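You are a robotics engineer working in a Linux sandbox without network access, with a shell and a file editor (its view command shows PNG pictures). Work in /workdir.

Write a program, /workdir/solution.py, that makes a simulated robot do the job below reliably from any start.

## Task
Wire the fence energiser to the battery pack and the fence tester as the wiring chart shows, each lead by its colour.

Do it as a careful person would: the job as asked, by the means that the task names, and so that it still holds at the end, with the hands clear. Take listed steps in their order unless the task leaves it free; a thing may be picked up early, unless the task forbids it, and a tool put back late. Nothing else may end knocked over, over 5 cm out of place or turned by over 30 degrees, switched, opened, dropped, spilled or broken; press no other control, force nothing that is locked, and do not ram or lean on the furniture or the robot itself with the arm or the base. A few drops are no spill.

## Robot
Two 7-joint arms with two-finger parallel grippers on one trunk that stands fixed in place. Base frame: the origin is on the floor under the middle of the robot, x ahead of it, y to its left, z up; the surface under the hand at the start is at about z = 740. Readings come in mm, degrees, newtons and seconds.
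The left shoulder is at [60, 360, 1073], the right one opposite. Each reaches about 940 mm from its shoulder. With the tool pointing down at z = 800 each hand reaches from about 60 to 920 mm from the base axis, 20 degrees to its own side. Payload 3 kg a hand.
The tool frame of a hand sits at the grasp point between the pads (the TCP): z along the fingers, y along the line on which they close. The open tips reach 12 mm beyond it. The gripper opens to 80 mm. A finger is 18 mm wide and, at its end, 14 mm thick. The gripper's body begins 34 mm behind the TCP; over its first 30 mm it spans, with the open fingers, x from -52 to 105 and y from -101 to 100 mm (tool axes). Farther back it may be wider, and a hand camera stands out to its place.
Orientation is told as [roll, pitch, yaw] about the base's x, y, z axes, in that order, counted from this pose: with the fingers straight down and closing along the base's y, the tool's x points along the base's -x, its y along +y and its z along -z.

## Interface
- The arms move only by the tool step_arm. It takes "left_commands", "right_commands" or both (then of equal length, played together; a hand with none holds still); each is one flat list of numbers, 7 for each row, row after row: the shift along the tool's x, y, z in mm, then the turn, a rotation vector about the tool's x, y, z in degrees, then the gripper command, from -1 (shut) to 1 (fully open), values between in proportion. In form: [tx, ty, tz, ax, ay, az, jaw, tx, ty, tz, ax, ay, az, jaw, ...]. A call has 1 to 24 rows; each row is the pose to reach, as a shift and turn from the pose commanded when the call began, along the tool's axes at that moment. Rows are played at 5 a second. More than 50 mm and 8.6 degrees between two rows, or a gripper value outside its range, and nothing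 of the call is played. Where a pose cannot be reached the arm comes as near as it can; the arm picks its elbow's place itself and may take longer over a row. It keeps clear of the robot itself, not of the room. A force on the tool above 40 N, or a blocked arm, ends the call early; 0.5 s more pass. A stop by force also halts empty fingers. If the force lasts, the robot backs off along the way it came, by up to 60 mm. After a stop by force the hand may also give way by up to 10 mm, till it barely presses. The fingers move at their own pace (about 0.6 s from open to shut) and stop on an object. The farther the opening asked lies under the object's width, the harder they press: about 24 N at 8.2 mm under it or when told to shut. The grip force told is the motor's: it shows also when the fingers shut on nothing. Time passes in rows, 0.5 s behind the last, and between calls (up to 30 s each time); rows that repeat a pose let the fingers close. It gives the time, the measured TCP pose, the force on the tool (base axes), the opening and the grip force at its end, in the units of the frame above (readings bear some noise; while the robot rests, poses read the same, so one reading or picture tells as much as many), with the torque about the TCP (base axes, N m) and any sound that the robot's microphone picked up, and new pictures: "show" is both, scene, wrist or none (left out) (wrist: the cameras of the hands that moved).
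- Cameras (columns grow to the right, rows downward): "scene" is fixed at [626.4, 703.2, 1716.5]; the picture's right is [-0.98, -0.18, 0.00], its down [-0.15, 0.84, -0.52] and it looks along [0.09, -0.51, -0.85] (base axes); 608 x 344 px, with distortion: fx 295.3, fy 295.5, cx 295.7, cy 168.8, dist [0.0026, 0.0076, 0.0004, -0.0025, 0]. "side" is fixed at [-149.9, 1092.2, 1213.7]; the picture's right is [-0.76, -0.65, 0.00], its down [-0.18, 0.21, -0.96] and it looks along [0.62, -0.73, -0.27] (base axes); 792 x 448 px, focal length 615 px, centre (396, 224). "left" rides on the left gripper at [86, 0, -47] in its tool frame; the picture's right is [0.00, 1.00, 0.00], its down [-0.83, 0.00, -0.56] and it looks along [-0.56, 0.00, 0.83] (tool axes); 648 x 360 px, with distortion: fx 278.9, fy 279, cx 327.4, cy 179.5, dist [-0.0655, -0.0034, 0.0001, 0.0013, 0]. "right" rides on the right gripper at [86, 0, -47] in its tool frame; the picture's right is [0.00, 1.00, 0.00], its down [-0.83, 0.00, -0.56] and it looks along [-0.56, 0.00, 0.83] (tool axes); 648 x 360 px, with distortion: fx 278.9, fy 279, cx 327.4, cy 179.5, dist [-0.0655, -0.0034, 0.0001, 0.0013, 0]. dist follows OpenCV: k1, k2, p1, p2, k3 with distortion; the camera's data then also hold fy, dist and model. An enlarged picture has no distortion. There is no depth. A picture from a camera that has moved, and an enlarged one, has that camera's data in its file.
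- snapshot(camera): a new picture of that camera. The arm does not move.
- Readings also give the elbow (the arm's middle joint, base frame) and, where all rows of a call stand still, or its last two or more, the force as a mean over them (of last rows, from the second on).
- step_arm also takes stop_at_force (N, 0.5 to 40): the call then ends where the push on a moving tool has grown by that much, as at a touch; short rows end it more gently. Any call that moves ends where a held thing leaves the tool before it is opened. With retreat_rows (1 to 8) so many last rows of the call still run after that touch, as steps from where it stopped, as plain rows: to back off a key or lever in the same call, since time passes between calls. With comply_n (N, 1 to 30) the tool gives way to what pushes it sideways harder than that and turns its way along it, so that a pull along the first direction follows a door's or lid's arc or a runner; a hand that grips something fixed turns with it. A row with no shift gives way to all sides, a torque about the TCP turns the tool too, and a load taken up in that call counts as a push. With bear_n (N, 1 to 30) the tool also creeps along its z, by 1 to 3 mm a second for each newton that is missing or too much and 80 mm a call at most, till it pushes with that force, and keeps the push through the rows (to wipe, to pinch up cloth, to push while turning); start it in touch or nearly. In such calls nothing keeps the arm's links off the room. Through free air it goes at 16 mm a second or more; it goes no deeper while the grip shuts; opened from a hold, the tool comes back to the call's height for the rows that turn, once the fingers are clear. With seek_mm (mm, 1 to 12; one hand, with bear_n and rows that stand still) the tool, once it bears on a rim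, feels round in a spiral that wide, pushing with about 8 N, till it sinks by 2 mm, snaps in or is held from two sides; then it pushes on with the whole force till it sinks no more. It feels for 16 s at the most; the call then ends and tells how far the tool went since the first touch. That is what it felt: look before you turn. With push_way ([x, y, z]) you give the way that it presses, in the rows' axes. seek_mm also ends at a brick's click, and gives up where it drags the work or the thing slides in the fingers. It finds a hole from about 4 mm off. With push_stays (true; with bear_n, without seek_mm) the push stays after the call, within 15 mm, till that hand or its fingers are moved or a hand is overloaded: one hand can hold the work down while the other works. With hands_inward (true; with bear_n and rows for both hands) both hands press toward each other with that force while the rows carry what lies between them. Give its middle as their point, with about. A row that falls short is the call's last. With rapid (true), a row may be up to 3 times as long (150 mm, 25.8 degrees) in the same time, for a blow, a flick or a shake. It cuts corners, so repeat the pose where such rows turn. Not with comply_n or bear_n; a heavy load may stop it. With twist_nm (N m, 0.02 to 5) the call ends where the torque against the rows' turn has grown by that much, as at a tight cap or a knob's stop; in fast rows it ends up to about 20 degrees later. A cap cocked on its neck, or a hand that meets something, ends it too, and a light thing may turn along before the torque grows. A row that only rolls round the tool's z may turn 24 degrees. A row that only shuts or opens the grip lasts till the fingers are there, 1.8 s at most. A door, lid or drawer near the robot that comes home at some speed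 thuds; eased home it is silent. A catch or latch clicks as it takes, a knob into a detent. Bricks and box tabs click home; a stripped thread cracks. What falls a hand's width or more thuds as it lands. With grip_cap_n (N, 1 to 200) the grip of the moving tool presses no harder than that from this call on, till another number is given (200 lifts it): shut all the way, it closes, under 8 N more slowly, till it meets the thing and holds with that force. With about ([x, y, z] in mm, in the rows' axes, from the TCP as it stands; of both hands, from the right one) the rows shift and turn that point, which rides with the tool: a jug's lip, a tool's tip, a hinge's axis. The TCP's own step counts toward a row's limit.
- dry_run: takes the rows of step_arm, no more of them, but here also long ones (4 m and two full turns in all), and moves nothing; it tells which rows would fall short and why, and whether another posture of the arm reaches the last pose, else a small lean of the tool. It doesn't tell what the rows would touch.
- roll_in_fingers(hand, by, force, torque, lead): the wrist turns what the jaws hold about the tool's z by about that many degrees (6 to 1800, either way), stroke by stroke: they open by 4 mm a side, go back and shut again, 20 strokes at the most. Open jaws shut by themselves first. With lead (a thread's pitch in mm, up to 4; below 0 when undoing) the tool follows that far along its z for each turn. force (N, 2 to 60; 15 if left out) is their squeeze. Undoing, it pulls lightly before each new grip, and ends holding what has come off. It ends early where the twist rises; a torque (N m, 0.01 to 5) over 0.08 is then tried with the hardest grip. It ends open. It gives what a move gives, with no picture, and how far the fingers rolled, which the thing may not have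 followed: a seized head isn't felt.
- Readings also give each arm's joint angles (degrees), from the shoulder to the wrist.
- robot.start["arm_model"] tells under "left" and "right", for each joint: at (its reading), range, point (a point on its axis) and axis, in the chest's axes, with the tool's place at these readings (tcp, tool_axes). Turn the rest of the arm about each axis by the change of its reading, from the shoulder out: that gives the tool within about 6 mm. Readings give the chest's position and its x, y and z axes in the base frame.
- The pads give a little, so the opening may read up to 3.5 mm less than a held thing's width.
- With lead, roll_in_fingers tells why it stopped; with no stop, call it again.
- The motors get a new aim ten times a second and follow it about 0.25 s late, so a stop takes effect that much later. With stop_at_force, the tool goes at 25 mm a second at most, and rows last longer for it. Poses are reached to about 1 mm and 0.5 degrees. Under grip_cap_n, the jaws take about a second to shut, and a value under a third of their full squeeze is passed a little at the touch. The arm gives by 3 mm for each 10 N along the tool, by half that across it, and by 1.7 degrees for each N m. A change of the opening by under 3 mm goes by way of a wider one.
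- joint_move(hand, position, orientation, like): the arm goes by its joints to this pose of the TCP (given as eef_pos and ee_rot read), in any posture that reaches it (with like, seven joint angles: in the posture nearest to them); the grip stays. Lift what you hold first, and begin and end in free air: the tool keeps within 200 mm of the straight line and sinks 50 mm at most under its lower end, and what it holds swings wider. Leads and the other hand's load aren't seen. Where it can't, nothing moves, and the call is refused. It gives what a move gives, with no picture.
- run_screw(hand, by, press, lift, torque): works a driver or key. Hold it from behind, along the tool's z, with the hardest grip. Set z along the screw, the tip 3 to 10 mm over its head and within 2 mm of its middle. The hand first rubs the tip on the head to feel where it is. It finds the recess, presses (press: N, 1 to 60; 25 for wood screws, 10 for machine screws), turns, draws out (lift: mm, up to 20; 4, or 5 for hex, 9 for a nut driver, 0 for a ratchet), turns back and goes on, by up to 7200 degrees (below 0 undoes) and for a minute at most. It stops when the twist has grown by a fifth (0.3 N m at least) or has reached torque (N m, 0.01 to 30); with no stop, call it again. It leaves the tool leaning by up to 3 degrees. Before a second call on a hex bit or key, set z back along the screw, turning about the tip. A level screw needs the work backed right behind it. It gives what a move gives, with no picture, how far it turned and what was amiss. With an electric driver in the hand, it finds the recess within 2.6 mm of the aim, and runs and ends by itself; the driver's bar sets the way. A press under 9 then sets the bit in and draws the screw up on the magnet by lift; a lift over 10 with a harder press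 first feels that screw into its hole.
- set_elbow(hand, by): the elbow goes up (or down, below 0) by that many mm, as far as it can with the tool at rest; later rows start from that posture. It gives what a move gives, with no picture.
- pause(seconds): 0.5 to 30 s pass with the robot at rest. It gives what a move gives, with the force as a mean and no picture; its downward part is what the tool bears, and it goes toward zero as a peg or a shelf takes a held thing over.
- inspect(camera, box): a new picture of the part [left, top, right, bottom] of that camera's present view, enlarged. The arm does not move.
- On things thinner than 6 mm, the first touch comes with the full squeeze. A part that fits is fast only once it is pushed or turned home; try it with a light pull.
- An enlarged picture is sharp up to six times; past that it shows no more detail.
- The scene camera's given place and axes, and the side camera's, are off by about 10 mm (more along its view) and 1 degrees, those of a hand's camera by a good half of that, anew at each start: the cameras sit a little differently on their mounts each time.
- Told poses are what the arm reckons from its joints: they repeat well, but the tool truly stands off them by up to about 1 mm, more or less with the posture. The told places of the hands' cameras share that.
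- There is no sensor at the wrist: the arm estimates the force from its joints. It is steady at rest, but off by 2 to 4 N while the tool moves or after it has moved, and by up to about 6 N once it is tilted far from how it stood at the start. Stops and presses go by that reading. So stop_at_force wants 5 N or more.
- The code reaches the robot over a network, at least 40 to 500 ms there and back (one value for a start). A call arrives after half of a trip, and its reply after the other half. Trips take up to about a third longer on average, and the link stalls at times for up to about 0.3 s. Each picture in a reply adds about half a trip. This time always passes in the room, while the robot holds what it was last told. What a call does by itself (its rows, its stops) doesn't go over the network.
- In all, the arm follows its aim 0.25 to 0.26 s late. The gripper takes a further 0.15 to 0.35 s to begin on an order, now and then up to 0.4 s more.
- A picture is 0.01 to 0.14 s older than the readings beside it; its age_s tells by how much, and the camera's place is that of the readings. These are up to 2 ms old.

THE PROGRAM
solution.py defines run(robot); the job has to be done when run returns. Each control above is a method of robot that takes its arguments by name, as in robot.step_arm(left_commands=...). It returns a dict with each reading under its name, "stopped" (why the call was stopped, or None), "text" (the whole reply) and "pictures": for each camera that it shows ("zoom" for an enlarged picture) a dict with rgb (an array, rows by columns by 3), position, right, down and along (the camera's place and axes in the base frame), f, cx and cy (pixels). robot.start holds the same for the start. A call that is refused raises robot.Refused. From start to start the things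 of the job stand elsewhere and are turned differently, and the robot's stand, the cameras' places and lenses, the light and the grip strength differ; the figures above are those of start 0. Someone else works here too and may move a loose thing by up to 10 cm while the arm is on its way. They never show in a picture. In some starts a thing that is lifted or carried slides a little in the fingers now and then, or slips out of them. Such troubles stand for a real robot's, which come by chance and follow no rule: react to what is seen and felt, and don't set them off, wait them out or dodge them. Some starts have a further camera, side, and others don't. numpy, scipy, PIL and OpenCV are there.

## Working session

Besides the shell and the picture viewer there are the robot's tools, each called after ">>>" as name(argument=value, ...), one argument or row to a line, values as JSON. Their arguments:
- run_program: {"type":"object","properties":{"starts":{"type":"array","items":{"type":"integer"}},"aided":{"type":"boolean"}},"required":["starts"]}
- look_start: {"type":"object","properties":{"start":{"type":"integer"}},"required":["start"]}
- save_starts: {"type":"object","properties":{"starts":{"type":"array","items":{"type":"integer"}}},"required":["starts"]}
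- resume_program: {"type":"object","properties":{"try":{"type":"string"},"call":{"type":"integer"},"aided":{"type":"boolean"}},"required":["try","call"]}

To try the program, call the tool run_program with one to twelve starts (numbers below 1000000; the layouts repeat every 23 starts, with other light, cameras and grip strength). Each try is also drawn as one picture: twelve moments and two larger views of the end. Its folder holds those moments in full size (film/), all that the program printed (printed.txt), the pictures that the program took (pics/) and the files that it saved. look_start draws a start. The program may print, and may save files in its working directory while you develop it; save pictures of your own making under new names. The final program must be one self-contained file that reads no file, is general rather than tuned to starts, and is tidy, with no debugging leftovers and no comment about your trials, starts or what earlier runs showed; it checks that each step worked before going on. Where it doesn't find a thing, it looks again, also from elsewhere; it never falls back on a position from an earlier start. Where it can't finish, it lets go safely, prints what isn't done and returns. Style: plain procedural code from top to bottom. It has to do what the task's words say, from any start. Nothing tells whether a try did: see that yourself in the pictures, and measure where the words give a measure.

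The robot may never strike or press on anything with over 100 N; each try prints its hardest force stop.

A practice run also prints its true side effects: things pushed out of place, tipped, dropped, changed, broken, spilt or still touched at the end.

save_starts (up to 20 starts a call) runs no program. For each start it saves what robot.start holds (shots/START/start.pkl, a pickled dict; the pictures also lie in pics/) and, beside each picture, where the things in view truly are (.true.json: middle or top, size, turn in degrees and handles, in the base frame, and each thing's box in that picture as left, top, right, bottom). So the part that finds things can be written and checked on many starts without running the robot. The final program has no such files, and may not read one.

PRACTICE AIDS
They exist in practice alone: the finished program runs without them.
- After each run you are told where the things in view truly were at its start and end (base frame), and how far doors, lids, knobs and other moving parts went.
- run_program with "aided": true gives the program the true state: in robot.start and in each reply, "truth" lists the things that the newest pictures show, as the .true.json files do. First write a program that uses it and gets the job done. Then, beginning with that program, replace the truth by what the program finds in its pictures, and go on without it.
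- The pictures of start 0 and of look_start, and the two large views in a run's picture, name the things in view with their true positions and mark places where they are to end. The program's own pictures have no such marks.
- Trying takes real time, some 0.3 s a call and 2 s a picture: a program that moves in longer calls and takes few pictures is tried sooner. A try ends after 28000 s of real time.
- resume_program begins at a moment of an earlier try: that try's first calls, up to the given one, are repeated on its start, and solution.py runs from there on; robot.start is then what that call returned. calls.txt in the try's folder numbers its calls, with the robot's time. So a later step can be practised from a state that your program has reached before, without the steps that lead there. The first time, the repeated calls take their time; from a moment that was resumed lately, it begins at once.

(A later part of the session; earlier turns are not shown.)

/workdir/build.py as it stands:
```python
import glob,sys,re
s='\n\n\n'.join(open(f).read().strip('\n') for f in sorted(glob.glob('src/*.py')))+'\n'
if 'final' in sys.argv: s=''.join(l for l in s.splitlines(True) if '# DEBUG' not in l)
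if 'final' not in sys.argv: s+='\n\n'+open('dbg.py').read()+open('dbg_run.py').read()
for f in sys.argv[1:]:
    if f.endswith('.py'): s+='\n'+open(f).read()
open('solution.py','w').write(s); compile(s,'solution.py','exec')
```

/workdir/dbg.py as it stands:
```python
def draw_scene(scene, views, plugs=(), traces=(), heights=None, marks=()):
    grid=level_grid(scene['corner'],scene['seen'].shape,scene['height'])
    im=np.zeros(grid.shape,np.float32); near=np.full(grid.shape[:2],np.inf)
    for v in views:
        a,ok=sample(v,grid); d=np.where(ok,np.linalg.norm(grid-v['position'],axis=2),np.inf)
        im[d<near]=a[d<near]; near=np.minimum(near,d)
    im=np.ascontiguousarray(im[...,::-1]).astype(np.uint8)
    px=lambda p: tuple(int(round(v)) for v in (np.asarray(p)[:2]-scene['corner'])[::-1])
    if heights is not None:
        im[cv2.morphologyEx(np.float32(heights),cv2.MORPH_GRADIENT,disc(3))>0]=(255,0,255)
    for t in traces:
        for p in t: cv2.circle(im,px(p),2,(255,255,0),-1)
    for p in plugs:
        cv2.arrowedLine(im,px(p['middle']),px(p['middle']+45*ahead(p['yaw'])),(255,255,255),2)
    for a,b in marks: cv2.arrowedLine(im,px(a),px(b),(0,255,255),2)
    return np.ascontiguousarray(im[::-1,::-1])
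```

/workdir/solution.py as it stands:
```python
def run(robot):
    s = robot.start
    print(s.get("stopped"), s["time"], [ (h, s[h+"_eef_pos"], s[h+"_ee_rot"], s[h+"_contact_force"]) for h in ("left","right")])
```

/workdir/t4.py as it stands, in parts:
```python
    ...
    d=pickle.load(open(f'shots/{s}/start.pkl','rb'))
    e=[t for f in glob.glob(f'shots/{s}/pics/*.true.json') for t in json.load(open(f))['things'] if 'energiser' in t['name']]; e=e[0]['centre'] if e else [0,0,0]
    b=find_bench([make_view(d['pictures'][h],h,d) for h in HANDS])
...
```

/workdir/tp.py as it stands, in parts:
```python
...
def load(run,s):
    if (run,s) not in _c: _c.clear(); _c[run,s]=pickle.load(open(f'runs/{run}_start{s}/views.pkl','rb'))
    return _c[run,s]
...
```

>>> resume_program(
  try="040_start737",
  call=130,
)

```text
start 737: the program ran to its end; ended at 303 s after 0 calls; force stops 1, the hardest at 40 N; side effects: fe black lead b is still touched; picture: runs/042_start737/film.png
truly, at the start (base frame, mm): red lead middle [644.0, 449.0, 743.0]; red plug middle [761.0, 489.0, 746.0], turned -87.0 degrees; red plug middle [764.0, 421.0, 746.0], turned -87.0 degrees; black lead middle [737.0, 633.0, 743.0]; black plug middle [855.0, 596.0, 746.0], turned -123.0 degrees; black plug middle [818.0, 540.0, 746.0], turned -123.0 degrees; green lead middle [575.0, -31.0, 742.0]; green plug middle [697.0, -18.0, 746.0], turned -100.0 degrees; green plug middle [686.0, -84.0, 746.0], turned -100.0 degrees; orange lead middle [580.0, -195.0, 742.0]; orange plug middle [701.0, -171.0, 746.0], turned -94.0 degrees; orange plug middle [696.0, -238.0, 746.0], turned -94.0 degrees; fence tester middle [795.0, -30.0, 795.0], turned -90.0 degrees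; battery pack middle [795.0, 330.0, 811.0], turned -90.0 degrees; fence energiser middle [795.0, 150.0, 800.0], turned -90.0 degrees
truly, at the end (base frame, mm): red lead middle [618.0, 288.0, 759.0]; red plug middle [732.0, 356.0, 779.0], turned -90.0 degrees; red plug middle [733.0, 225.0, 780.0], turned -90.0 degrees; black lead middle [578.0, 265.0, 751.0]; black plug middle [651.0, 417.0, 747.0], turned -38.0 degrees; black plug middle [691.0, 177.0, 809.0], turned -90.0 degrees; green lead middle [575.0, -31.0, 742.0]; green plug middle [697.0, -18.0, 746.0], turned -100.0 degrees; green plug middle [686.0, -84.0, 746.0], turned -100.0 degrees; orange lead middle [580.0, -195.0, 742.0]; orange plug middle [701.0, -171.0, 746.0], turned -94.0 degrees; orange plug middle [696.0, -238.0, 746.0], turned -94.0 degrees; fence energiser middle [795.0, 150.0, 800.0], turned -90.0 degrees; battery pack middle [795.0, 330.0, 811.0], turned -90.0 degrees; fence tester middle [795.0, -30.0, 795.0], turned -90.0 degrees; wiring chart middle [1023.0, 40.0, 873.0], turned -102.0 degrees
None 303.1 [('left', [680.2, 177.9, 816.2], [-0.2, 50.8, 179.2], [0.3, -3.9, -1.2]), ('right', [589.1, -153.3, 990.0], [-0.2, 35.3, 159.9], [-0.4, 1.7, -0.7])]
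```

>>> resume_program(
  try="040_start737",
  call=54,
)

```text
start 737: the program ran to its end; ended at 135 s after 0 calls; force stops 1, the hardest at 40 N; side effects: none; picture: runs/043_start737/film.png
truly, at the start (base frame, mm): red lead middle [644.0, 449.0, 743.0]; red plug middle [761.0, 489.0, 746.0], turned -87.0 degrees; red plug middle [764.0, 421.0, 746.0], turned -87.0 degrees; black lead middle [737.0, 633.0, 743.0]; black plug middle [855.0, 596.0, 746.0], turned -123.0 degrees; black plug middle [818.0, 540.0, 746.0], turned -123.0 degrees; green lead middle [575.0, -31.0, 742.0]; green plug middle [697.0, -18.0, 746.0], turned -100.0 degrees; green plug middle [686.0, -84.0, 746.0], turned -100.0 degrees; orange lead middle [580.0, -195.0, 742.0]; orange plug middle [701.0, -171.0, 746.0], turned -94.0 degrees; orange plug middle [696.0, -238.0, 746.0], turned -94.0 degrees; fence tester middle [795.0, -30.0, 795.0], turned -90.0 degrees; battery pack middle [795.0, 330.0, 811.0], turned -90.0 degrees; fence energiser middle [795.0, 150.0, 800.0], turned -90.0 degrees
truly, at the end (base frame, mm): red lead middle [576.0, 476.0, 742.0]; red plug middle [693.0, 494.0, 747.0], turned -100.0 degrees; red plug middle [693.0, 419.0, 747.0], turned -100.0 degrees; black lead middle [737.0, 633.0, 743.0]; black plug middle [855.0, 596.0, 746.0], turned -123.0 degrees; black plug middle [818.0, 540.0, 746.0], turned -123.0 degrees; green lead middle [575.0, -31.0, 742.0]; green plug middle [697.0, -18.0, 746.0], turned -100.0 degrees; green plug middle [686.0, -84.0, 746.0], turned -100.0 degrees; orange lead middle [580.0, -195.0, 742.0]; orange plug middle [701.0, -171.0, 746.0], turned -94.0 degrees; orange plug middle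 [696.0, -238.0, 746.0], turned -94.0 degrees; battery pack middle [795.0, 330.0, 811.0], turned -90.0 degrees; fence energiser middle [795.0, 150.0, 800.0], turned -90.0 degrees; fence tester middle [795.0, -30.0, 795.0], turned -90.0 degrees; follower middle [755.0, -450.0, 760.0], turned -90.0 degrees
None 135.3 [('left', [610.7, 271.9, 850.7], [-0.2, 55.2, 179.8], [0.7, -3.2, 0.4]), ('right', [589.3, -153.3, 989.9], [-0.2, 35.3, 159.9], [-1.3, 0.7, 0.2])]
```

```bash
cd /workdir && sed -n 18,110p runs/041_start737/log.txt | cut -c1-200 | grep -v " unit "
```

```text
      #15 r [604.4, 17.4, 850.1] [-0.1, 55.0, -179.9] F [-1.0, 0.9, 0.8] w 79.9 q [10, 36, 30, 114, -118, 45, -46]   
      #17 r [589.4, -152.8, 990.2] [-0.4, 35.0, 160.0] F [-1.4, 1.8, 0.2] w 79.9 q [-7, 3, 30, 133, -59, 28, -87]   
  43.6 calib right True [-5.3 -2.6 -0.9 -0.3  0.1  0.4]
  43.6 bearings True [745.5 151.4 740. ] 557.5005581797923
      #19 l [609.9, 271.2, 850.1] [0.1, 55.0, -179.8] F [-0.8, -3.5, 0.8] w 79.9 q [-58, 42, 62, 136, -153, 42, -53]   
      #21 l [595.2, 441.6, 990.1] [0.2, 35.0, -159.9] F [-0.2, -1.1, 1.0] w 79.9 q [-106, 7, 91, 141, -68, 9, -111]   
      #23 l [595.8, 441.2, 989.9] [0.0, 34.7, -160.2] F [-0.3, -1.1, 0.2] w 79.9 q [-49, 0, 35, 144, -50, 3, -125]   
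      #24 l [785.7, 471.2, 954.6] [0.1, 31.9, -160.0] F [-0.5, -1.6, -0.1] w 79.9 q [-39, 35, 33, 102, -57, 23, -128]   
  63.0 MAP 1 left red [761.1 421.4] 3 0.85 | red [758.5 489.4] 3 0.84 | black [816.3 541.9] -34 0.85 | black [852.8 599.7] -32 0.82
predicted 22 {'middle': array([694.6, 437.1, 745.5]), 'yaw': -4.263819532368501}
  63.0 TUG red [566.9 450.4 752.3  86.7   0. ] -> [505.5 490.4 768.3  86.7   0. ]
      #27 l [566.9, 450.4, 890.1] [0.0, 0.1, -93.4] F [-1.0, -1.3, -1.0] w 35.7 q [-50, 14, 39, 134, -15, 35, -92]   
      #28 l [566.5, 450.3, 797.3] [0.0, 0.1, -93.4] F [-0.2, -0.7, 0.7] w 35.7 q [-41, 27, 27, 132, -30, 25, -82]   
      #30 l [566.3, 450.5, 752.7] [0.0, 0.1, -93.4] F [0.1, 0.0, 0.7] w 23.8 q [-36, 34, 22, 129, -35, 21, -78]   
      #31 l [566.3, 450.6, 752.3] [0.0, 0.1, -93.4] F [-0.1, -0.1, 1.0] w 2.7 q [-36, 34, 22, 129, -35, 21, -78]   
      #32 l [505.5, 489.8, 768.7] [0.0, 0.1, -93.4] F [1.4, -1.0, -0.2] w 2.7 q [-44, 26, 22, 140, -35, 17, -84]   
      #33 l [505.1, 490.4, 757.6] [0.0, 0.1, -93.4] F [0.2, -0.9, 0.2] w 2.7 q [-43, 28, 20, 139, -36, 16, -82]   
      #34 l [505.1, 490.4, 757.6] [0.0, 0.1, -93.4] F [-0.2, -0.8, 0.2] w 23.5 q [-43, 28, 20, 139, -36, 16, -82]   
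      #35 l [505.6, 490.0, 802.2] [0.0, 0.1, -93.4] F [-1.0, -0.4, -1.2] w 23.5 q [-49, 21, 28, 142, -29, 21, -88]   
      #36 l [610.3, 271.5, 850.2] [0.3, 55.2, -179.8] F [0.8, -3.6, 0.8] w 79.6 q [-44, 30, 50, 135, -155, 36, -38]   
      #38 l [595.7, 442.6, 989.8] [0.2, 35.1, -159.9] F [0.2, -3.1, 0.3] w 79.6 q [-50, 0, 35, 144, -52, 2, -123]   
      #40 l [595.2, 441.6, 990.0] [0.2, 35.1, -160.0] F [0.0, -2.8, 0.3] w 79.6 q [-50, 0, 35, 144, -52, 2, -123]   
      #41 l [785.6, 471.7, 954.8] [-0.2, 32.1, -160.0] F [-0.7, -2.3, -0.1] w 79.6 q [-39, 35, 33, 102, -57, 23, -127]   
 102.5 MAP 2 left red [693.6 423.7] -11 0.82 | red [690.4 501.3] -11 0.82 | black [816.7 542.2] -32 0.85 | black [853.6 599.4] -32 0.81
 102.5 PICK red [686.7 425.  755.9 -11.   35. ] skew 0.0
      #44 l [685.9, 424.9, 890.3] [0.2, 35.2, 169.0] F [-0.1, -2.6, 1.2] w 36.0 q [-49, 33, 34, 122, -68, -1, -147]   
      #45 l [686.9, 425.2, 800.7] [0.2, 34.9, 169.0] F [0.0, -2.7, 0.8] w 36.0 q [-10, 41, -8, 115, -65, -22, -136]   
      #47 l [687.7, 425.1, 756.4] [0.1, 34.9, 169.0] F [-1.2, -0.5, 0.3] w 23.8 q [-5, 49, -13, 113, -57, -27, -141]   
      #48 l [687.7, 425.1, 756.4] [0.1, 34.9, 169.0] F [-1.1, -0.6, 0.2] w 11.6 q [-5, 49, -13, 113, -57, -27, -141]   
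 116.0   picked [687.7 424.9 755.9 -11.   35.    0. ]
      #49 l [680.0, 226.5, 815.7] [0.0, 30.2, 179.9] F [-0.2, -0.2, -0.6] w 11.6 q [25, 36, -20, 120, -47, -7, -118]   
      #50 l [680.5, 226.8, 815.8] [0.3, 50.8, 180.0] F [-0.2, -3.1, 0.7] w 11.6 q [-14, 36, 25, 115, -146, 26, -38]   
 123.7   held [24.  1.]
      #52 l [701.8, 225.6, 789.5] [0.3, 35.1, -179.6] F [-0.8, -1.9, 0.0] w 11.6 q [-4, 42, 10, 105, -109, 8, -71]   
      #53 l [712.9, 225.4, 789.4] [0.3, 35.0, -179.6] F [-3.4, -2.2, 1.7] w 11.6 q [-3, 43, 10, 103, -105, 8, -74]   
 131.9   hole 8.0
      #54 l [722.4, 225.8, 789.7] [0.3, 34.9, -179.5] F [-9.4, -0.2, 1.0] w 11.6 q [-3, 44, 9, 102, -101, 7, -78]  HEARD snap 
      #55 l [723.9, 225.6, 789.4] [0.2, 34.8, -179.6] F [-13.7, 0.6, 2.0] w 11.6 q [-3, 44, 9, 102, -100, 7, -79]   
 135.4   press -2.0
 135.4 PLUGGED ('energiser', 'PLUS')
      #56 l [723.9, 225.6, 789.4] [0.2, 34.8, -179.7] F [0.2, -2.2, 0.0] w 23.8 q [-3, 44, 9, 102, -101, 7, -79]   
      #57 l [717.9, 225.2, 834.1] [0.2, 34.7, -179.7] F [-0.1, -1.6, -0.7] w 23.8 q [-4, 37, 10, 107, -91, 7, -88]   
      #58 l [610.4, 272.0, 849.9] [-0.1, 55.2, 179.7] F [0.4, -3.5, -0.1] w 79.9 q [-18, 22, 26, 133, -159, 31, -22]   
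 141.4   gap ('energiser', 'PLUS') 0.4
      #60 l [595.4, 441.5, 990.7] [-0.1, 35.2, -160.1] F [0.5, -2.7, -0.7] w 79.9 q [-21, 0, 6, 143, -54, 3, -121]   
      #62 l [595.4, 441.3, 990.4] [-0.1, 35.2, -160.2] F [0.3, -2.4, -0.4] w 79.9 q [-21, 0, 6, 143, -54, 3, -121]   
      #63 l [785.2, 471.1, 954.7] [0.1, 31.8, -160.1] F [0.4, -1.9, -1.0] w 79.9 q [-23, 30, 13, 104, -38, 17, -138]   
 151.8 MAP 3 left red [689.2 488.3] 51 0.85 | black [816.1 542.2] -34 0.86 | black [853.3 599.4] -32 0.81
 151.8 PICK red [684.8 482.8 755.9  39.   35. ] skew -12.0
      #66 l [684.5, 483.0, 889.8] [0.0, 35.1, -141.1] F [-0.7, -1.0, 0.4] w 36.0 q [-2, 24, -12, 120, -69, 10, -86]   
      #67 l [684.4, 482.8, 800.8] [0.0, 35.1, -140.9] F [0.0, -1.4, -0.3] w 36.0 q [3, 38, -19, 112, -88, 4, -62]   
      #69 l [685.3, 483.2, 756.3] [0.0, 35.1, -140.9] F [0.4, -1.2, 0.3] w 28.9 q [3, 45, -19, 106, -98, 4, -51]   
      #70 l [685.3, 483.3, 756.3] [0.0, 35.1, -140.9] F [0.2, -1.1, 0.1] w 11.9 q [3, 45, -19, 106, -98, 4, -51]   
 164.7   picked [685.3 483.1 755.9  39.   35.    0. ]
      #71 l [680.4, 356.9, 816.0] [0.1, 30.0, -179.8] F [-0.3, -1.7, -0.2] w 11.9 q [5, 39, -14, 101, -129, -13, -49]   
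      #72 l [680.1, 357.1, 816.2] [0.0, 51.1, -179.8] F [0.9, -2.9, -0.1] w 11.9 q [-35, 38, 32, 116, -163, 21, -35]   
 172.0   held [23.5  1. ]
      #74 l [702.4, 356.7, 789.2] [0.1, 35.1, -179.9] F [-0.5, -2.9, 0.6] w 11.9 q [-12, 42, 6, 101, -130, -1, -58]   
      #75 l [713.3, 356.5, 789.8] [0.1, 35.0, -179.9] F [-3.1, -4.2, -0.8] w 11.9 q [-9, 44, 2, 99, -127, -3, -60]   
 179.5   hole 8.0
      #76 l [719.6, 356.5, 789.7] [0.1, 34.7, -179.9] F [-13.0, -1.7, 1.4] w 11.9 q [-6, 45, 0, 97, -124, -5, -61]   
      #77 l [723.3, 356.4, 789.8] [0.1, 34.7, -179.9] F [-13.0, -1.8, 1.5] w 11.9 q [-5, 45, -2, 96, -122, -6, -61]  HEARD snap 
      #78 l [723.4, 356.4, 789.8] [0.1, 34.7, -179.9] F [-13.6, -1.6, 1.7] w 11.9 q [-5, 45, -2, 96, -122, -6, -61]   
 185.3   press -1.4
 185.3 PLUGGED ('battery', 'PLUS')
      #79 l [723.3, 356.4, 789.8] [0.1, 34.7, -179.9] F [-0.2, -2.7, -0.4] w 23.8 q [-5, 45, -2, 96, -122, -6, -61]   
      #80 l [717.7, 356.3, 834.2] [0.1, 34.7, -179.9] F [0.1, -0.5, -0.2] w 23.8 q [3, 40, -12, 99, -118, -12, -62]   
      #81 l [610.2, 271.5, 850.1] [0.0, 55.3, 179.8] F [-0.4, -3.4, 0.3] w 79.9 q [-21, 22, 29, 133, -159, 32, -23]   
 191.5   gap ('battery', 'PLUS') 0.3
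 191.5   gap ('energiser', 'PLUS') 0.4
      #83 l [594.6, 440.9, 990.3] [-0.1, 35.5, -160.1] F [0.7, -2.0, -0.6] w 79.9 q [-25, 0, 9, 143, -56, 3, -119]   
      #85 l [595.2, 441.6, 989.7] [0.3, 35.1, -159.9] F [0.0, -3.0, -0.7] w 79.9 q [-25, 0, 9, 143, -53, 3, -122]   
      #86 l [785.5, 471.2, 954.9] [0.0, 32.0, -160.0] F [1.0, -2.9, -0.1] w 79.9 q [-24, 30, 15, 104, -41, 17, -137]   
 201.4 MAP 4 left black [816.6 541.9] -34 0.84 | black [852.9 599.6] -32 0.81
predicted 33 {'middle': array([696.1, 596.8, 745.5]), 'yaw': -2.1138667495592642}
 201.4 TUG black [675.  675.1 752.3  53.8   0. ] -> [505.5 635.1 768.3  53.8   0. ]
      #89 l [675.0, 675.3, 889.9] [0.1, -0.1, -126.2] F [-0.3, 0.4, -0.8] w 36.0 q [-42, 38, 18, 92, -14, 51, -145]   
      #90 l [675.0, 674.9, 797.6] [0.1, -0.1, -126.2] F [0.4, -0.2, 0.0] w 36.0 q [-40, 47, 16, 91, -16, 43, -143]   
      #92 l [672.6, 677.1, 753.0] [0.2, 0.2, -126.1] F [-1.4, 0.4, 1.0] w 24.1 q [-40, 52, 14, 90, -18, 39, -143]   
      #93 l [672.5, 677.1, 753.1] [0.2, 0.1, -126.1] F [-1.3, 0.0, 0.0] w 24.1 q [-40, 52, 14, 90, -18, 39, -143]   
      #94 l [672.5, 677.1, 753.1] [0.2, 0.1, -126.1] F [-0.5, 0.0, -0.3] w 3.1 q [-40, 52, 14, 90, -18, 39, -143]   
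```

>>> resume_program(
  try="040_start737",
  call=31,
)

```text
start 737: the program ran to its end; ended at 80 s after 0 calls; force stops 1, the hardest at 40 N; side effects: none; picture: runs/044_start737/film.png
truly, at the start (base frame, mm): red lead middle [644.0, 449.0, 743.0]; red plug middle [761.0, 489.0, 746.0], turned -87.0 degrees; red plug middle [764.0, 421.0, 746.0], turned -87.0 degrees; black lead middle [737.0, 633.0, 743.0]; black plug middle [855.0, 596.0, 746.0], turned -123.0 degrees; black plug middle [818.0, 540.0, 746.0], turned -123.0 degrees; green lead middle [575.0, -31.0, 742.0]; green plug middle [697.0, -18.0, 746.0], turned -100.0 degrees; green plug middle [686.0, -84.0, 746.0], turned -100.0 degrees; orange lead middle [580.0, -195.0, 742.0]; orange plug middle [701.0, -171.0, 746.0], turned -94.0 degrees; orange plug middle [696.0, -238.0, 746.0], turned -94.0 degrees; fence tester middle [795.0, -30.0, 795.0], turned -90.0 degrees; battery pack middle [795.0, 330.0, 811.0], turned -90.0 degrees; fence energiser middle [795.0, 150.0, 800.0], turned -90.0 degrees
truly, at the end (base frame, mm): red lead middle [640.0, 450.0, 743.0]; red plug middle [757.0, 488.0, 747.0], turned -88.0 degrees; red plug middle [760.0, 420.0, 747.0], turned -87.0 degrees; black lead middle [737.0, 633.0, 743.0]; black plug middle [855.0, 596.0, 746.0], turned -123.0 degrees; black plug middle [818.0, 540.0, 746.0], turned -123.0 degrees; green lead middle [575.0, -31.0, 742.0]; green plug middle [697.0, -18.0, 746.0], turned -100.0 degrees; green plug middle [686.0, -84.0, 746.0], turned -100.0 degrees; orange lead middle [580.0, -195.0, 742.0]; orange plug middle [701.0, -171.0, 746.0], turned -94.0 degrees; orange plug middle [696.0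, -238.0, 746.0], turned -94.0 degrees; battery pack middle [795.0, 330.0, 811.0], turned -90.0 degrees; fence tester middle [795.0, -30.0, 795.0], turned -90.0 degrees; label middle [788.0, 745.0, 815.0], turned -90.0 degrees; fence energiser middle [795.0, 150.0, 800.0], turned -90.0 degrees
stopped in row 1 (left hand): the force on the tool passed its limit at 40 N (the readings are from after the stop); the commanded pose is now the measured one 80.0 [('left', [565.1, 449.1, 752.4], [0.2, 0.0, -91.6], [0.8, 0.3, 0.0]), ('right', [589.4, -152.9, 989.9], [-0.2, 35.3, 159.9], [-0.8, 1.6, 0.2])]
```

>>> resume_program(
  try="040_start737",
  call=30,
)

```text
start 737: the program ran to its end; ended at 79 s after 0 calls; force stops 0; side effects: none; picture: runs/045_start737/film.png
truly, at the start (base frame, mm): red lead middle [644.0, 449.0, 743.0]; red plug middle [761.0, 489.0, 746.0], turned -87.0 degrees; red plug middle [764.0, 421.0, 746.0], turned -87.0 degrees; black lead middle [737.0, 633.0, 743.0]; black plug middle [855.0, 596.0, 746.0], turned -123.0 degrees; black plug middle [818.0, 540.0, 746.0], turned -123.0 degrees; green lead middle [575.0, -31.0, 742.0]; green plug middle [697.0, -18.0, 746.0], turned -100.0 degrees; green plug middle [686.0, -84.0, 746.0], turned -100.0 degrees; orange lead middle [580.0, -195.0, 742.0]; orange plug middle [701.0, -171.0, 746.0], turned -94.0 degrees; orange plug middle [696.0, -238.0, 746.0], turned -94.0 degrees; fence tester middle [795.0, -30.0, 795.0], turned -90.0 degrees; battery pack middle [795.0, 330.0, 811.0], turned -90.0 degrees; fence energiser middle [795.0, 150.0, 800.0], turned -90.0 degrees
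truly, at the end (base frame, mm): red lead middle [644.0, 449.0, 743.0]; red plug middle [761.0, 489.0, 746.0], turned -87.0 degrees; red plug middle [764.0, 421.0, 746.0], turned -87.0 degrees; black lead middle [737.0, 633.0, 743.0]; black plug middle [855.0, 596.0, 746.0], turned -123.0 degrees; black plug middle [818.0, 540.0, 746.0], turned -123.0 degrees; green lead middle [575.0, -31.0, 742.0]; green plug middle [697.0, -18.0, 746.0], turned -100.0 degrees; green plug middle [686.0, -84.0, 746.0], turned -100.0 degrees; orange lead middle [580.0, -195.0, 742.0]; orange plug middle [701.0, -171.0, 746.0], turned -94.0 degrees; orange plug middle [696.0, -238.0, 746.0], turned -94.0 degrees; battery pack middle [795.0, 330.0, 811.0], turned -90.0 degrees; fence tester middle [795.0, -30.0, 795.0], turned -90.0 degrees; label middle [788.0, 745.0, 815.0], turned -90.0 degrees; fence energiser middle [795.0, 150.0, 800.0], turned -90.0 degrees
None 78.9 [('left', [565.8, 449.4, 752.6], [0.1, 0.0, -91.7], [0.1, 0.0, 0.4]), ('right', [589.2, -153.3, 989.9], [-0.2, 35.3, 159.9], [-0.2, 1.6, 0.4])]
```

```bash
cd /workdir && grep -H "passed its limit" runs/*/log.txt | sed -E 's/q \[[^]]*\]//; s/STOP stopped in/ /; s/\(the readings.*//' | cut -c1-240; cat pinch.py
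```

```text
runs/010_start3/log.txt:      #48 l [588.0, 330.0, 753.2] [0.0, 0.0, -123.8] F [4.1, -0.4, -1.5] w 9.2    row 1 (left hand): the force on the tool passed its limit at 40 N 
runs/010_start3/log.txt:      #65 l [594.6, 338.7, 754.2] [0.0, 0.0, -121.7] F [0.3, 0.7, -0.8] w 7.2    row 1 (left hand): the force on the tool passed its limit at 40 N 
runs/011_start3/log.txt:      #86 l [676.1, 487.6, 755.5] [0.1, 34.8, 158.0] F [1.4, -1.2, -1.4] w 24.3    row 3 (left hand): the force on the tool passed its limit at 40 N 
runs/011_start4/log.txt:      #199 l [675.3, 444.9, 755.4] [0.1, 35.1, -145.9] F [-1.0, -0.7, -0.2] w 33.4    row 3 (left hand): the force on the tool passed its limit at 40 N 
runs/012_start129/log.txt:      #54 l [720.5, 230.4, 790.0] [-0.4, 34.7, 179.4] F [0.5, 5.2, 2.8] w 12.0    row 8 (left hand): the force on the tool passed its limit at 40 N 
runs/012_start129/log.txt:      #152 l [720.1, 279.5, 790.4] [-1.2, 36.0, 179.4] F [-0.6, -0.1, 2.8] w 12.0    row 8 (left hand): the force on the tool passed its limit at 40 N 
runs/012_start130/log.txt:      #554 r [647.9, -197.0, 767.9] [-0.3, 35.0, -151.2] F [0.2, -3.8, -0.3] w 11.8    row 2 (right hand): the force on the tool passed its limit at 40 N 
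runs/013_start129/log.txt:      #215 l [720.5, 227.3, 789.6] [-0.3, 34.8, 178.4] F [-0.2, 0.5, -1.4] w 12.0    row 6 (left hand): the force on the tool passed its limit at 40 N 
runs/013_start129/log.txt:      #216 l [723.1, 225.7, 789.3] [-1.2, 34.7, 178.5] F [-3.2, 0.2, 0.0] w 12.0    row 4 (left hand): the force on the tool passed its limit at 40 N 
runs/019_start312/log.txt:      #95 l [636.2, 565.1, 753.4] [0.2, -0.1, -99.1] F [-1.1, -1.2, 1.4] w 2.8    row 1 (left hand): the force on the tool passed its limit at 40 N 
runs/020_start336/log.txt:      #57 l [717.6, 277.6, 789.8] [-0.9, 34.5, 179.1] F [-0.8, -2.1, 0.1] w 11.5    row 4 (left hand): the force on the tool passed its limit at 40 N 
runs/020_start339/log.txt:      #175 r [676.9, -106.6, 814.5] [1.2, 29.7, 179.8] F [1.8, -1.1, 0.1] w 0.0    row 21 (right hand): the force on the tool passed its limit at 40 N 
runs/024_start508/log.txt:      #207 r [621.0, -309.1, 753.7] [0.0, 0.0, 117.8] F [-1.0, -1.4, 0.0] w 17.6    row 1 (right hand): the force on the tool passed its limit at 40 N 
runs/024_start543/log.txt:      #213 l [622.1, 252.3, 754.9] [0.0, 14.8, -110.4] F [-0.4, 2.1, 0.4] w 8.8    row 1 (left hand): the force on the tool passed its limit at 40 N 
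import glob,re,sys,collections
import numpy as np
R=[]
for f in sorted(glob.glob(f'runs/{sys.argv[1]}_start*/log.txt')):
    L=open(f).readlines()
    for i,l in enumerate(L):
        m=re.search(r' TUG (\w+) \[(.*?)\] -> \[(.*?)\]',l)
        if not m: continue
        a=np.array(m[2].split(),float)
        rows=[re.search(r'#\d+ \w \[(.*?)\] \[.*?\] F \[(.*?)\] w (-?[\d.]+)',x) for x in L[i+1:i+7]]
        if not all(rows): continue
        z=eval(rows[3][1])[2]; w=[float(r[3]) for r in rows]
        R.append((a[4],round(z-a[2],1),w[3],w[4],round(eval(rows[2][2])[2]-eval(rows[1][2])[2],1),f[5:-8]))
by=collections.defaultdict(list)
for r in R:
    if r[2]<8: by[r[0]].append(r)
for t,v in sorted(by.items()):
    print('tilt',t,len(v),'dz',np.percentile([r[1] for r in v],[0,50,100]),'w shut',np.percentile([r[2] for r in v],[0,10,50,100]),'w end',np.percentile([r[3] for r in v],[0,10,50,100]),'dFz',np.percentile([r[4] for r in v],[50,90,100]))
    print('   ',[r[1:] for r in v if r[3]<float(sys.argv[2])])
```

```bash
cd /workdir && python build.py final && cmp solution.py dev/final_033.py && ls runs/040_start737/film | head -20 && python - <<'E'
import glob,cv2,re,numpy as np
runs={}
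for d in sorted(glob.glob('runs/039_*')+glob.glob('runs/040_*')+glob.glob('runs/031_*'),reverse=True):
    s=int(d.split('start')[1]); runs.setdefault(s%23,d)
print(sorted(runs))
f=sorted(glob.glob(runs[0]+'/film/*'))[0]; print(f, cv2.imread(f).shape)
E
```

```text
00_0s.png
01_43s.png
02_71s.png
03_100s.png
04_129s.png
05_162s.png
06_204s.png
07_254s.png
08_329s.png
09_413s.png
10_514s.png
11_602s.png
[0, 1, 2, 3, 4, 5, 6, 7, 8, 9, 10, 11, 12, 13, 14, 15, 16, 17, 18, 19, 20, 21, 22]
runs/040_start736/film/00_0s.png (400, 640, 3)
```

```bash
cd /workdir && python - <<'E'
import glob,cv2,re,numpy as np
runs={}
for d in sorted(glob.glob('runs/039_*')+glob.glob('runs/040_*')+glob.glob('runs/031_*'),reverse=True):
    s=int(d.split('start')[1]); runs.setdefault(s%23,d)
T=[]
for k in sorted(runs):
    im=cv2.imread(sorted(glob.glob(runs[k]+'/film/*'))[0])[70:290,330:620]
    im=cv2.resize(im,None,fx=1.1,fy=1.1,interpolation=cv2.INTER_CUBIC); cv2.putText(im,str(k),(3,20),0,0.7,(0,0,255),2); T.append(im)
T.append(np.zeros_like(T[0]))
cv2.imwrite('v/a.png',np.vstack([np.hstack(T[i:i+6]) for i in range(0,24,6)]))
E
```

```text
(no output)
```

View /workdir/v/a.png

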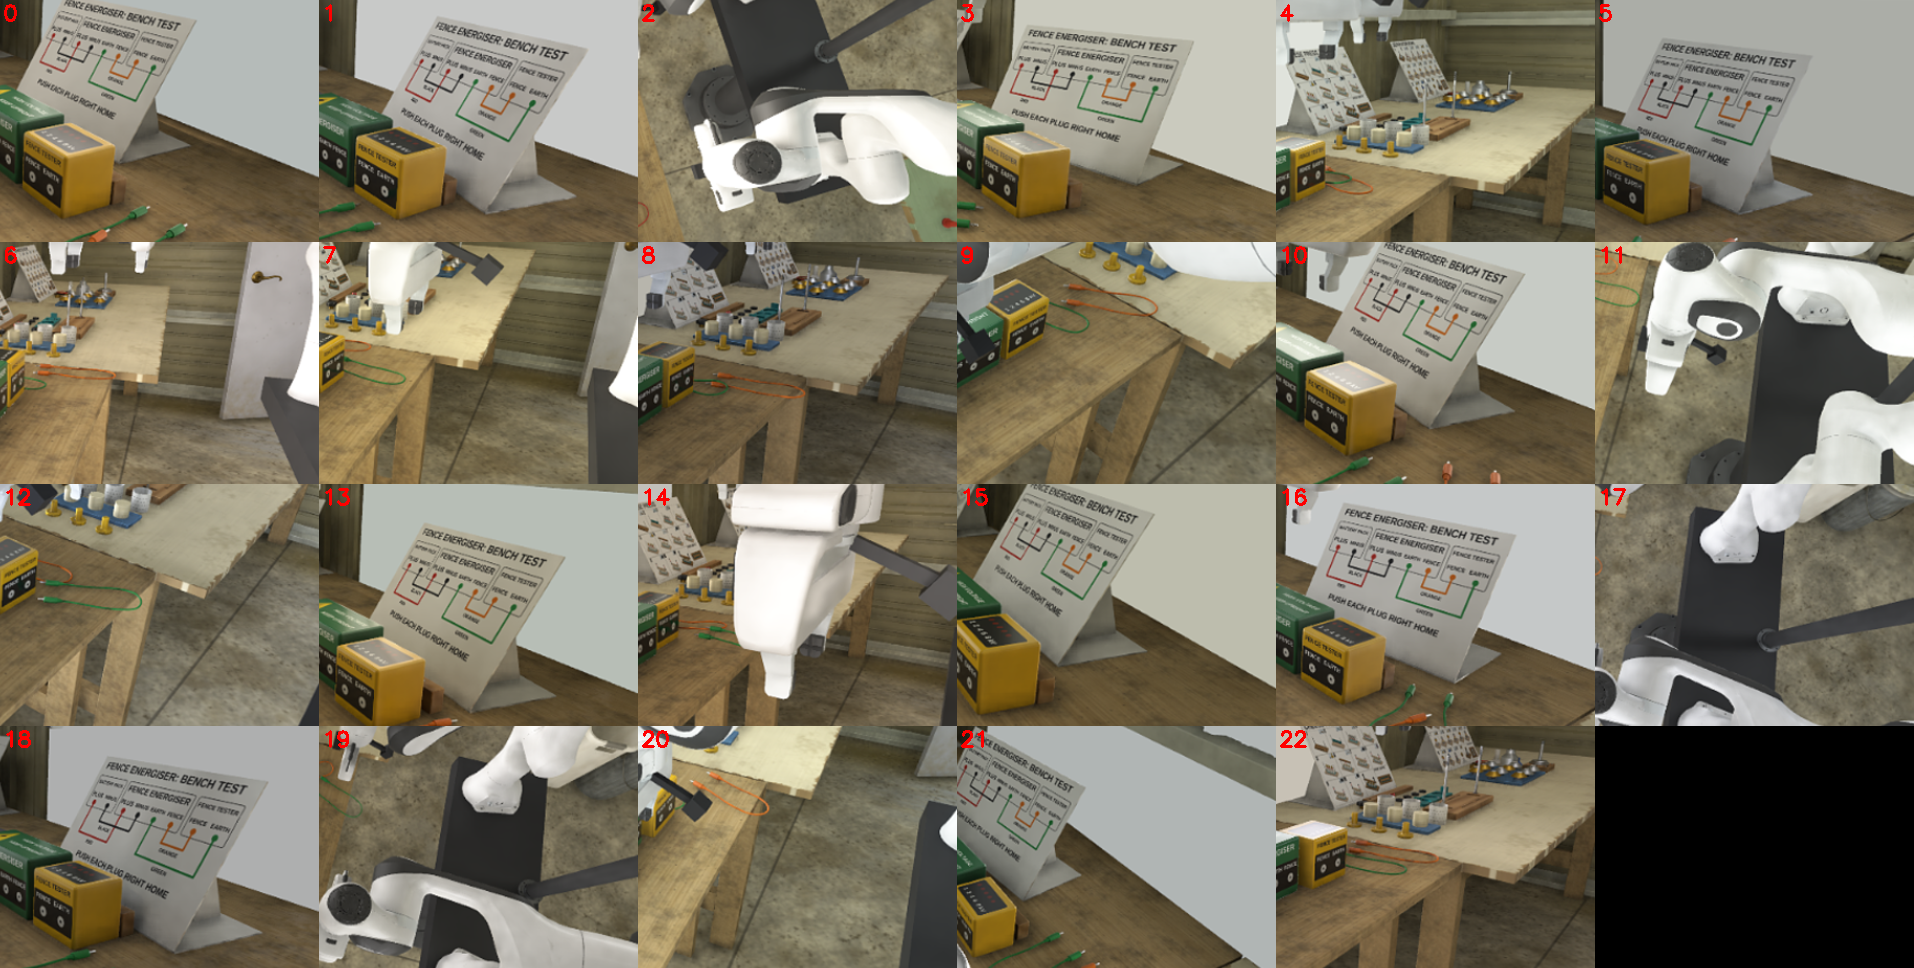

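```bash
cd /workdir && python - <<'E'
import glob,cv2,re,numpy as np
runs={}
for d in sorted(glob.glob('runs/039_*')+glob.glob('runs/040_*')+glob.glob('runs/031_*'),reverse=True):
    s=int(d.split('start')[1]); runs.setdefault(s%23,d)
T=[]
for k in [2,4,6,7,8,9,11,12,14,17,19,20,22]:
    P=[p for p in sorted(glob.glob(runs[k]+'/pics/*_right.png')) if '/000_' not in p]
    im=cv2.imread(P[1])[0:230,60:460].copy()
    cv2.putText(im,str(k),(3,20),0,0.7,(0,0,255),2); T.append(im)
T+= [np.zeros_like(T[0])]*3
cv2.imwrite('v/a.png',np.vstack([np.hstack(T[i:i+4]) for i in range(0,16,4)]))
E
```

```text
(no output)
```

View /workdir/v/a.png

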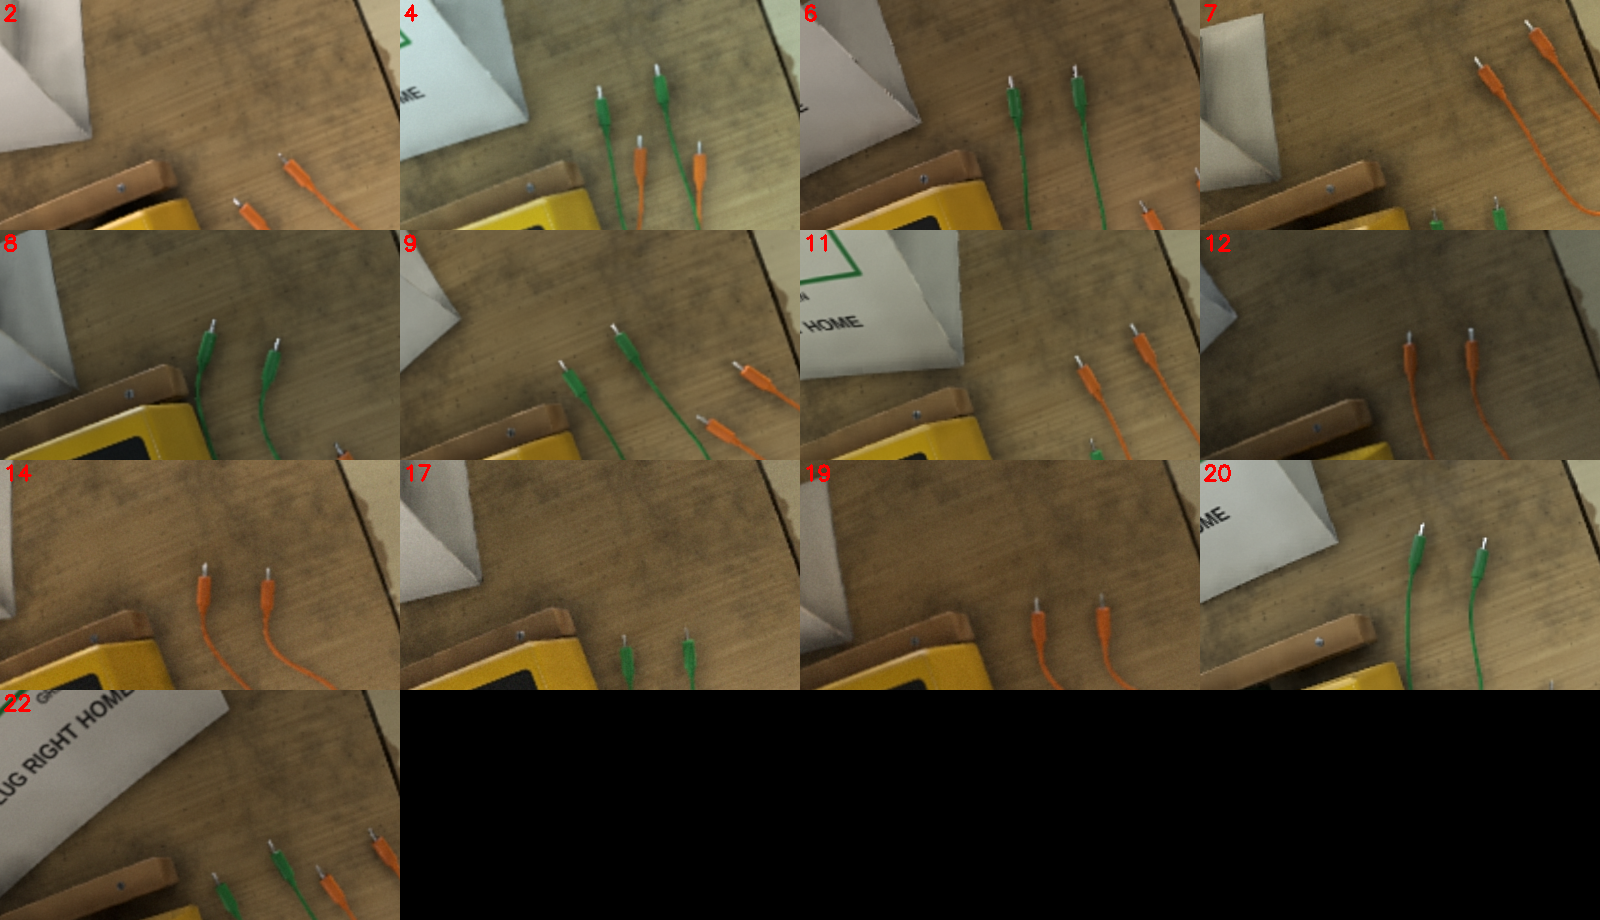

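```bash
cd /workdir && ls shots/1001 shots/1001/pics && python - <<'E'
import glob,cv2,json,numpy as np
best={}
for f in glob.glob('shots/*/**/*.true.json',recursive=True):
    s=int(f.split('/')[1]); J=json.load(open(f))
    L=J if isinstance(J,list) else next(v for v in J.values() if isinstance(v,list))
    for t in L:
        if 'wiring chart' in str(t.get('name')):
            b=t.get('box')
            if isinstance(b,dict): b=[b[k] for k in('left','top','right','bottom')]
            im=cv2.imread(f.replace('.true.json','.png'))
            l,tp,r,bt=[int(max(v,0)) for v in b]; c=im[tp:bt,l:r]
            if c.size==0: continue
            a=min(c.shape[:2])*(1 if ('side' in f or 'scene' in f) else 0.2)
            if a>best.get(s%23,(0,))[0]: best[s%23]=(a,c,f)
T=[]
for k in [2,4,6,7,8,9,11,12,14,17,19,20,22]:
    if k not in best: print('none',k); continue
    im=cv2.resize(best[k][1],(300,260),interpolation=cv2.INTER_CUBIC); cv2.putText(im,str(k),(3,20),0,0.7,(0,0,255),2); T.append(im)
T+= [np.zeros_like(T[0])]*(15-len(T))
cv2.imwrite('v/a.png',np.vstack([np.hstack(T[i:i+5]) for i in range(0,15,5)]))
E
```

```text
shots/1001:
pics
start.pkl

shots/1001/pics:
000_left.json
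000_left.png
000_left.true.json
000_right.json
000_right.png
000_right.true.json
000_scene.json
000_scene.png
000_scene.true.json
000_side.json
000_side.png
000_side.true.json
none 2
none 4
none 6
none 7
none 8
none 9
none 11
none 12
none 14
none 17
none 19
none 20
none 22Traceback (most recent call last):
  File "<stdin>", line 19, in <module>
IndexError: list index out of range
```

View /workdir/v/a.png

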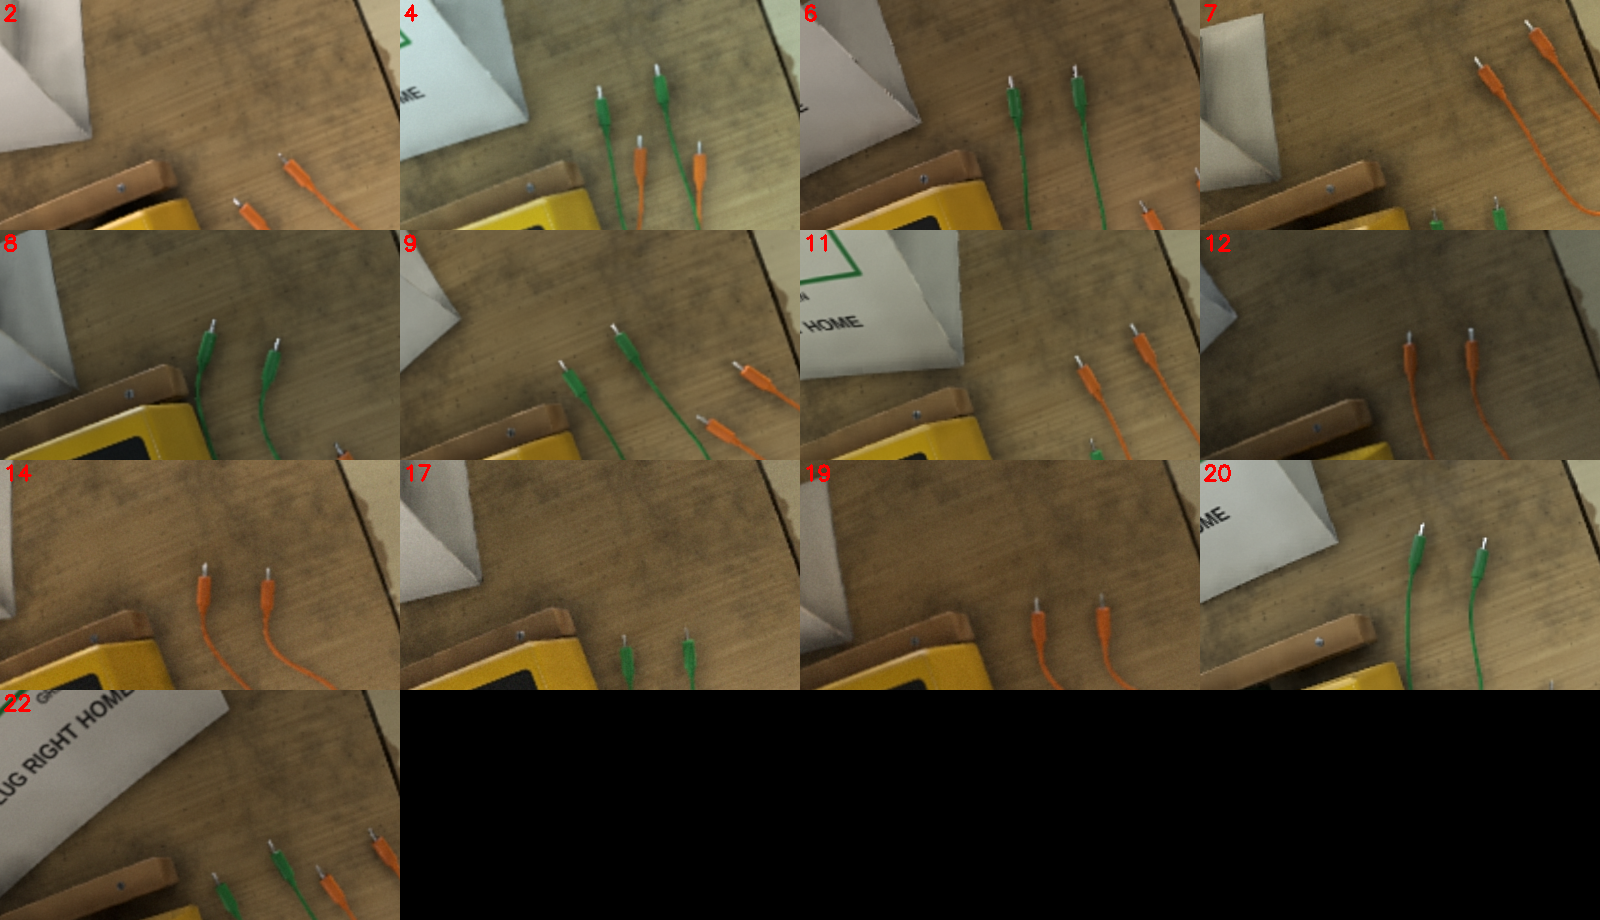

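```bash
cd /workdir && grep -l "wiring chart" shots/*/pics/*.true.json | wc -l; python - <<'E'
import json,glob
for f in glob.glob('/workdir/shots/*/pics/*side.true.json'):
    s=open(f).read()
    if 'wiring chart' in s:
        s=json.dumps(json.loads(s)); i=s.index('wiring chart'); print(f, s[:80], '...', s[i-30:i+300]); break
E
```

```text
12
/workdir/shots/1040/pics/000_side.true.json {"time_s": 0.0, "things": [{"name": "red lead", "centre": [793.0, 427.0, 743.0], ... 6, 230, 491, 316]}, {"name": "wiring chart", "centre": [1020.0, 9.0, 873.0], "size": [420.0, 193.0, 265.0], "yaw": -94.0, "tilt": 0, "foot_top_z": [740.0, 1005.0], "box": [399, 281, 602, 448]}, {"name": "battery pack", "centre": [793.0, 282.0, 811.0], "size": [120.0, 100.0, 143.0], "yaw": -91.0, "tilt": 0, "foot_top_z": [740.0, 
```

```bash
cd /workdir && python - <<'E'
import glob,cv2,re,numpy as np
runs={}
for d in sorted(glob.glob('runs/039_*')+glob.glob('runs/040_*')+glob.glob('runs/031_*'),reverse=True):
    s=int(d.split('start')[1]); runs.setdefault(s%23,d)
T=[]
for k in [2,4,6,7,8,9,11,12,14,17,19,20,22]:
    P=[p for p in sorted(glob.glob(runs[k]+'/pics/*_right.png')) if '/000_' not in p]
    im=cv2.imread(P[2])[0:240,40:440].copy()
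    cv2.putText(im,str(k),(3,20),0,0.7,(0,0,255),2); T.append(im)
T+= [np.zeros_like(T[0])]*3
cv2.imwrite('v/a.png',np.vstack([np.hstack(T[i:i+4]) for i in range(0,16,4)]))
E
```

```text
(no output)
```

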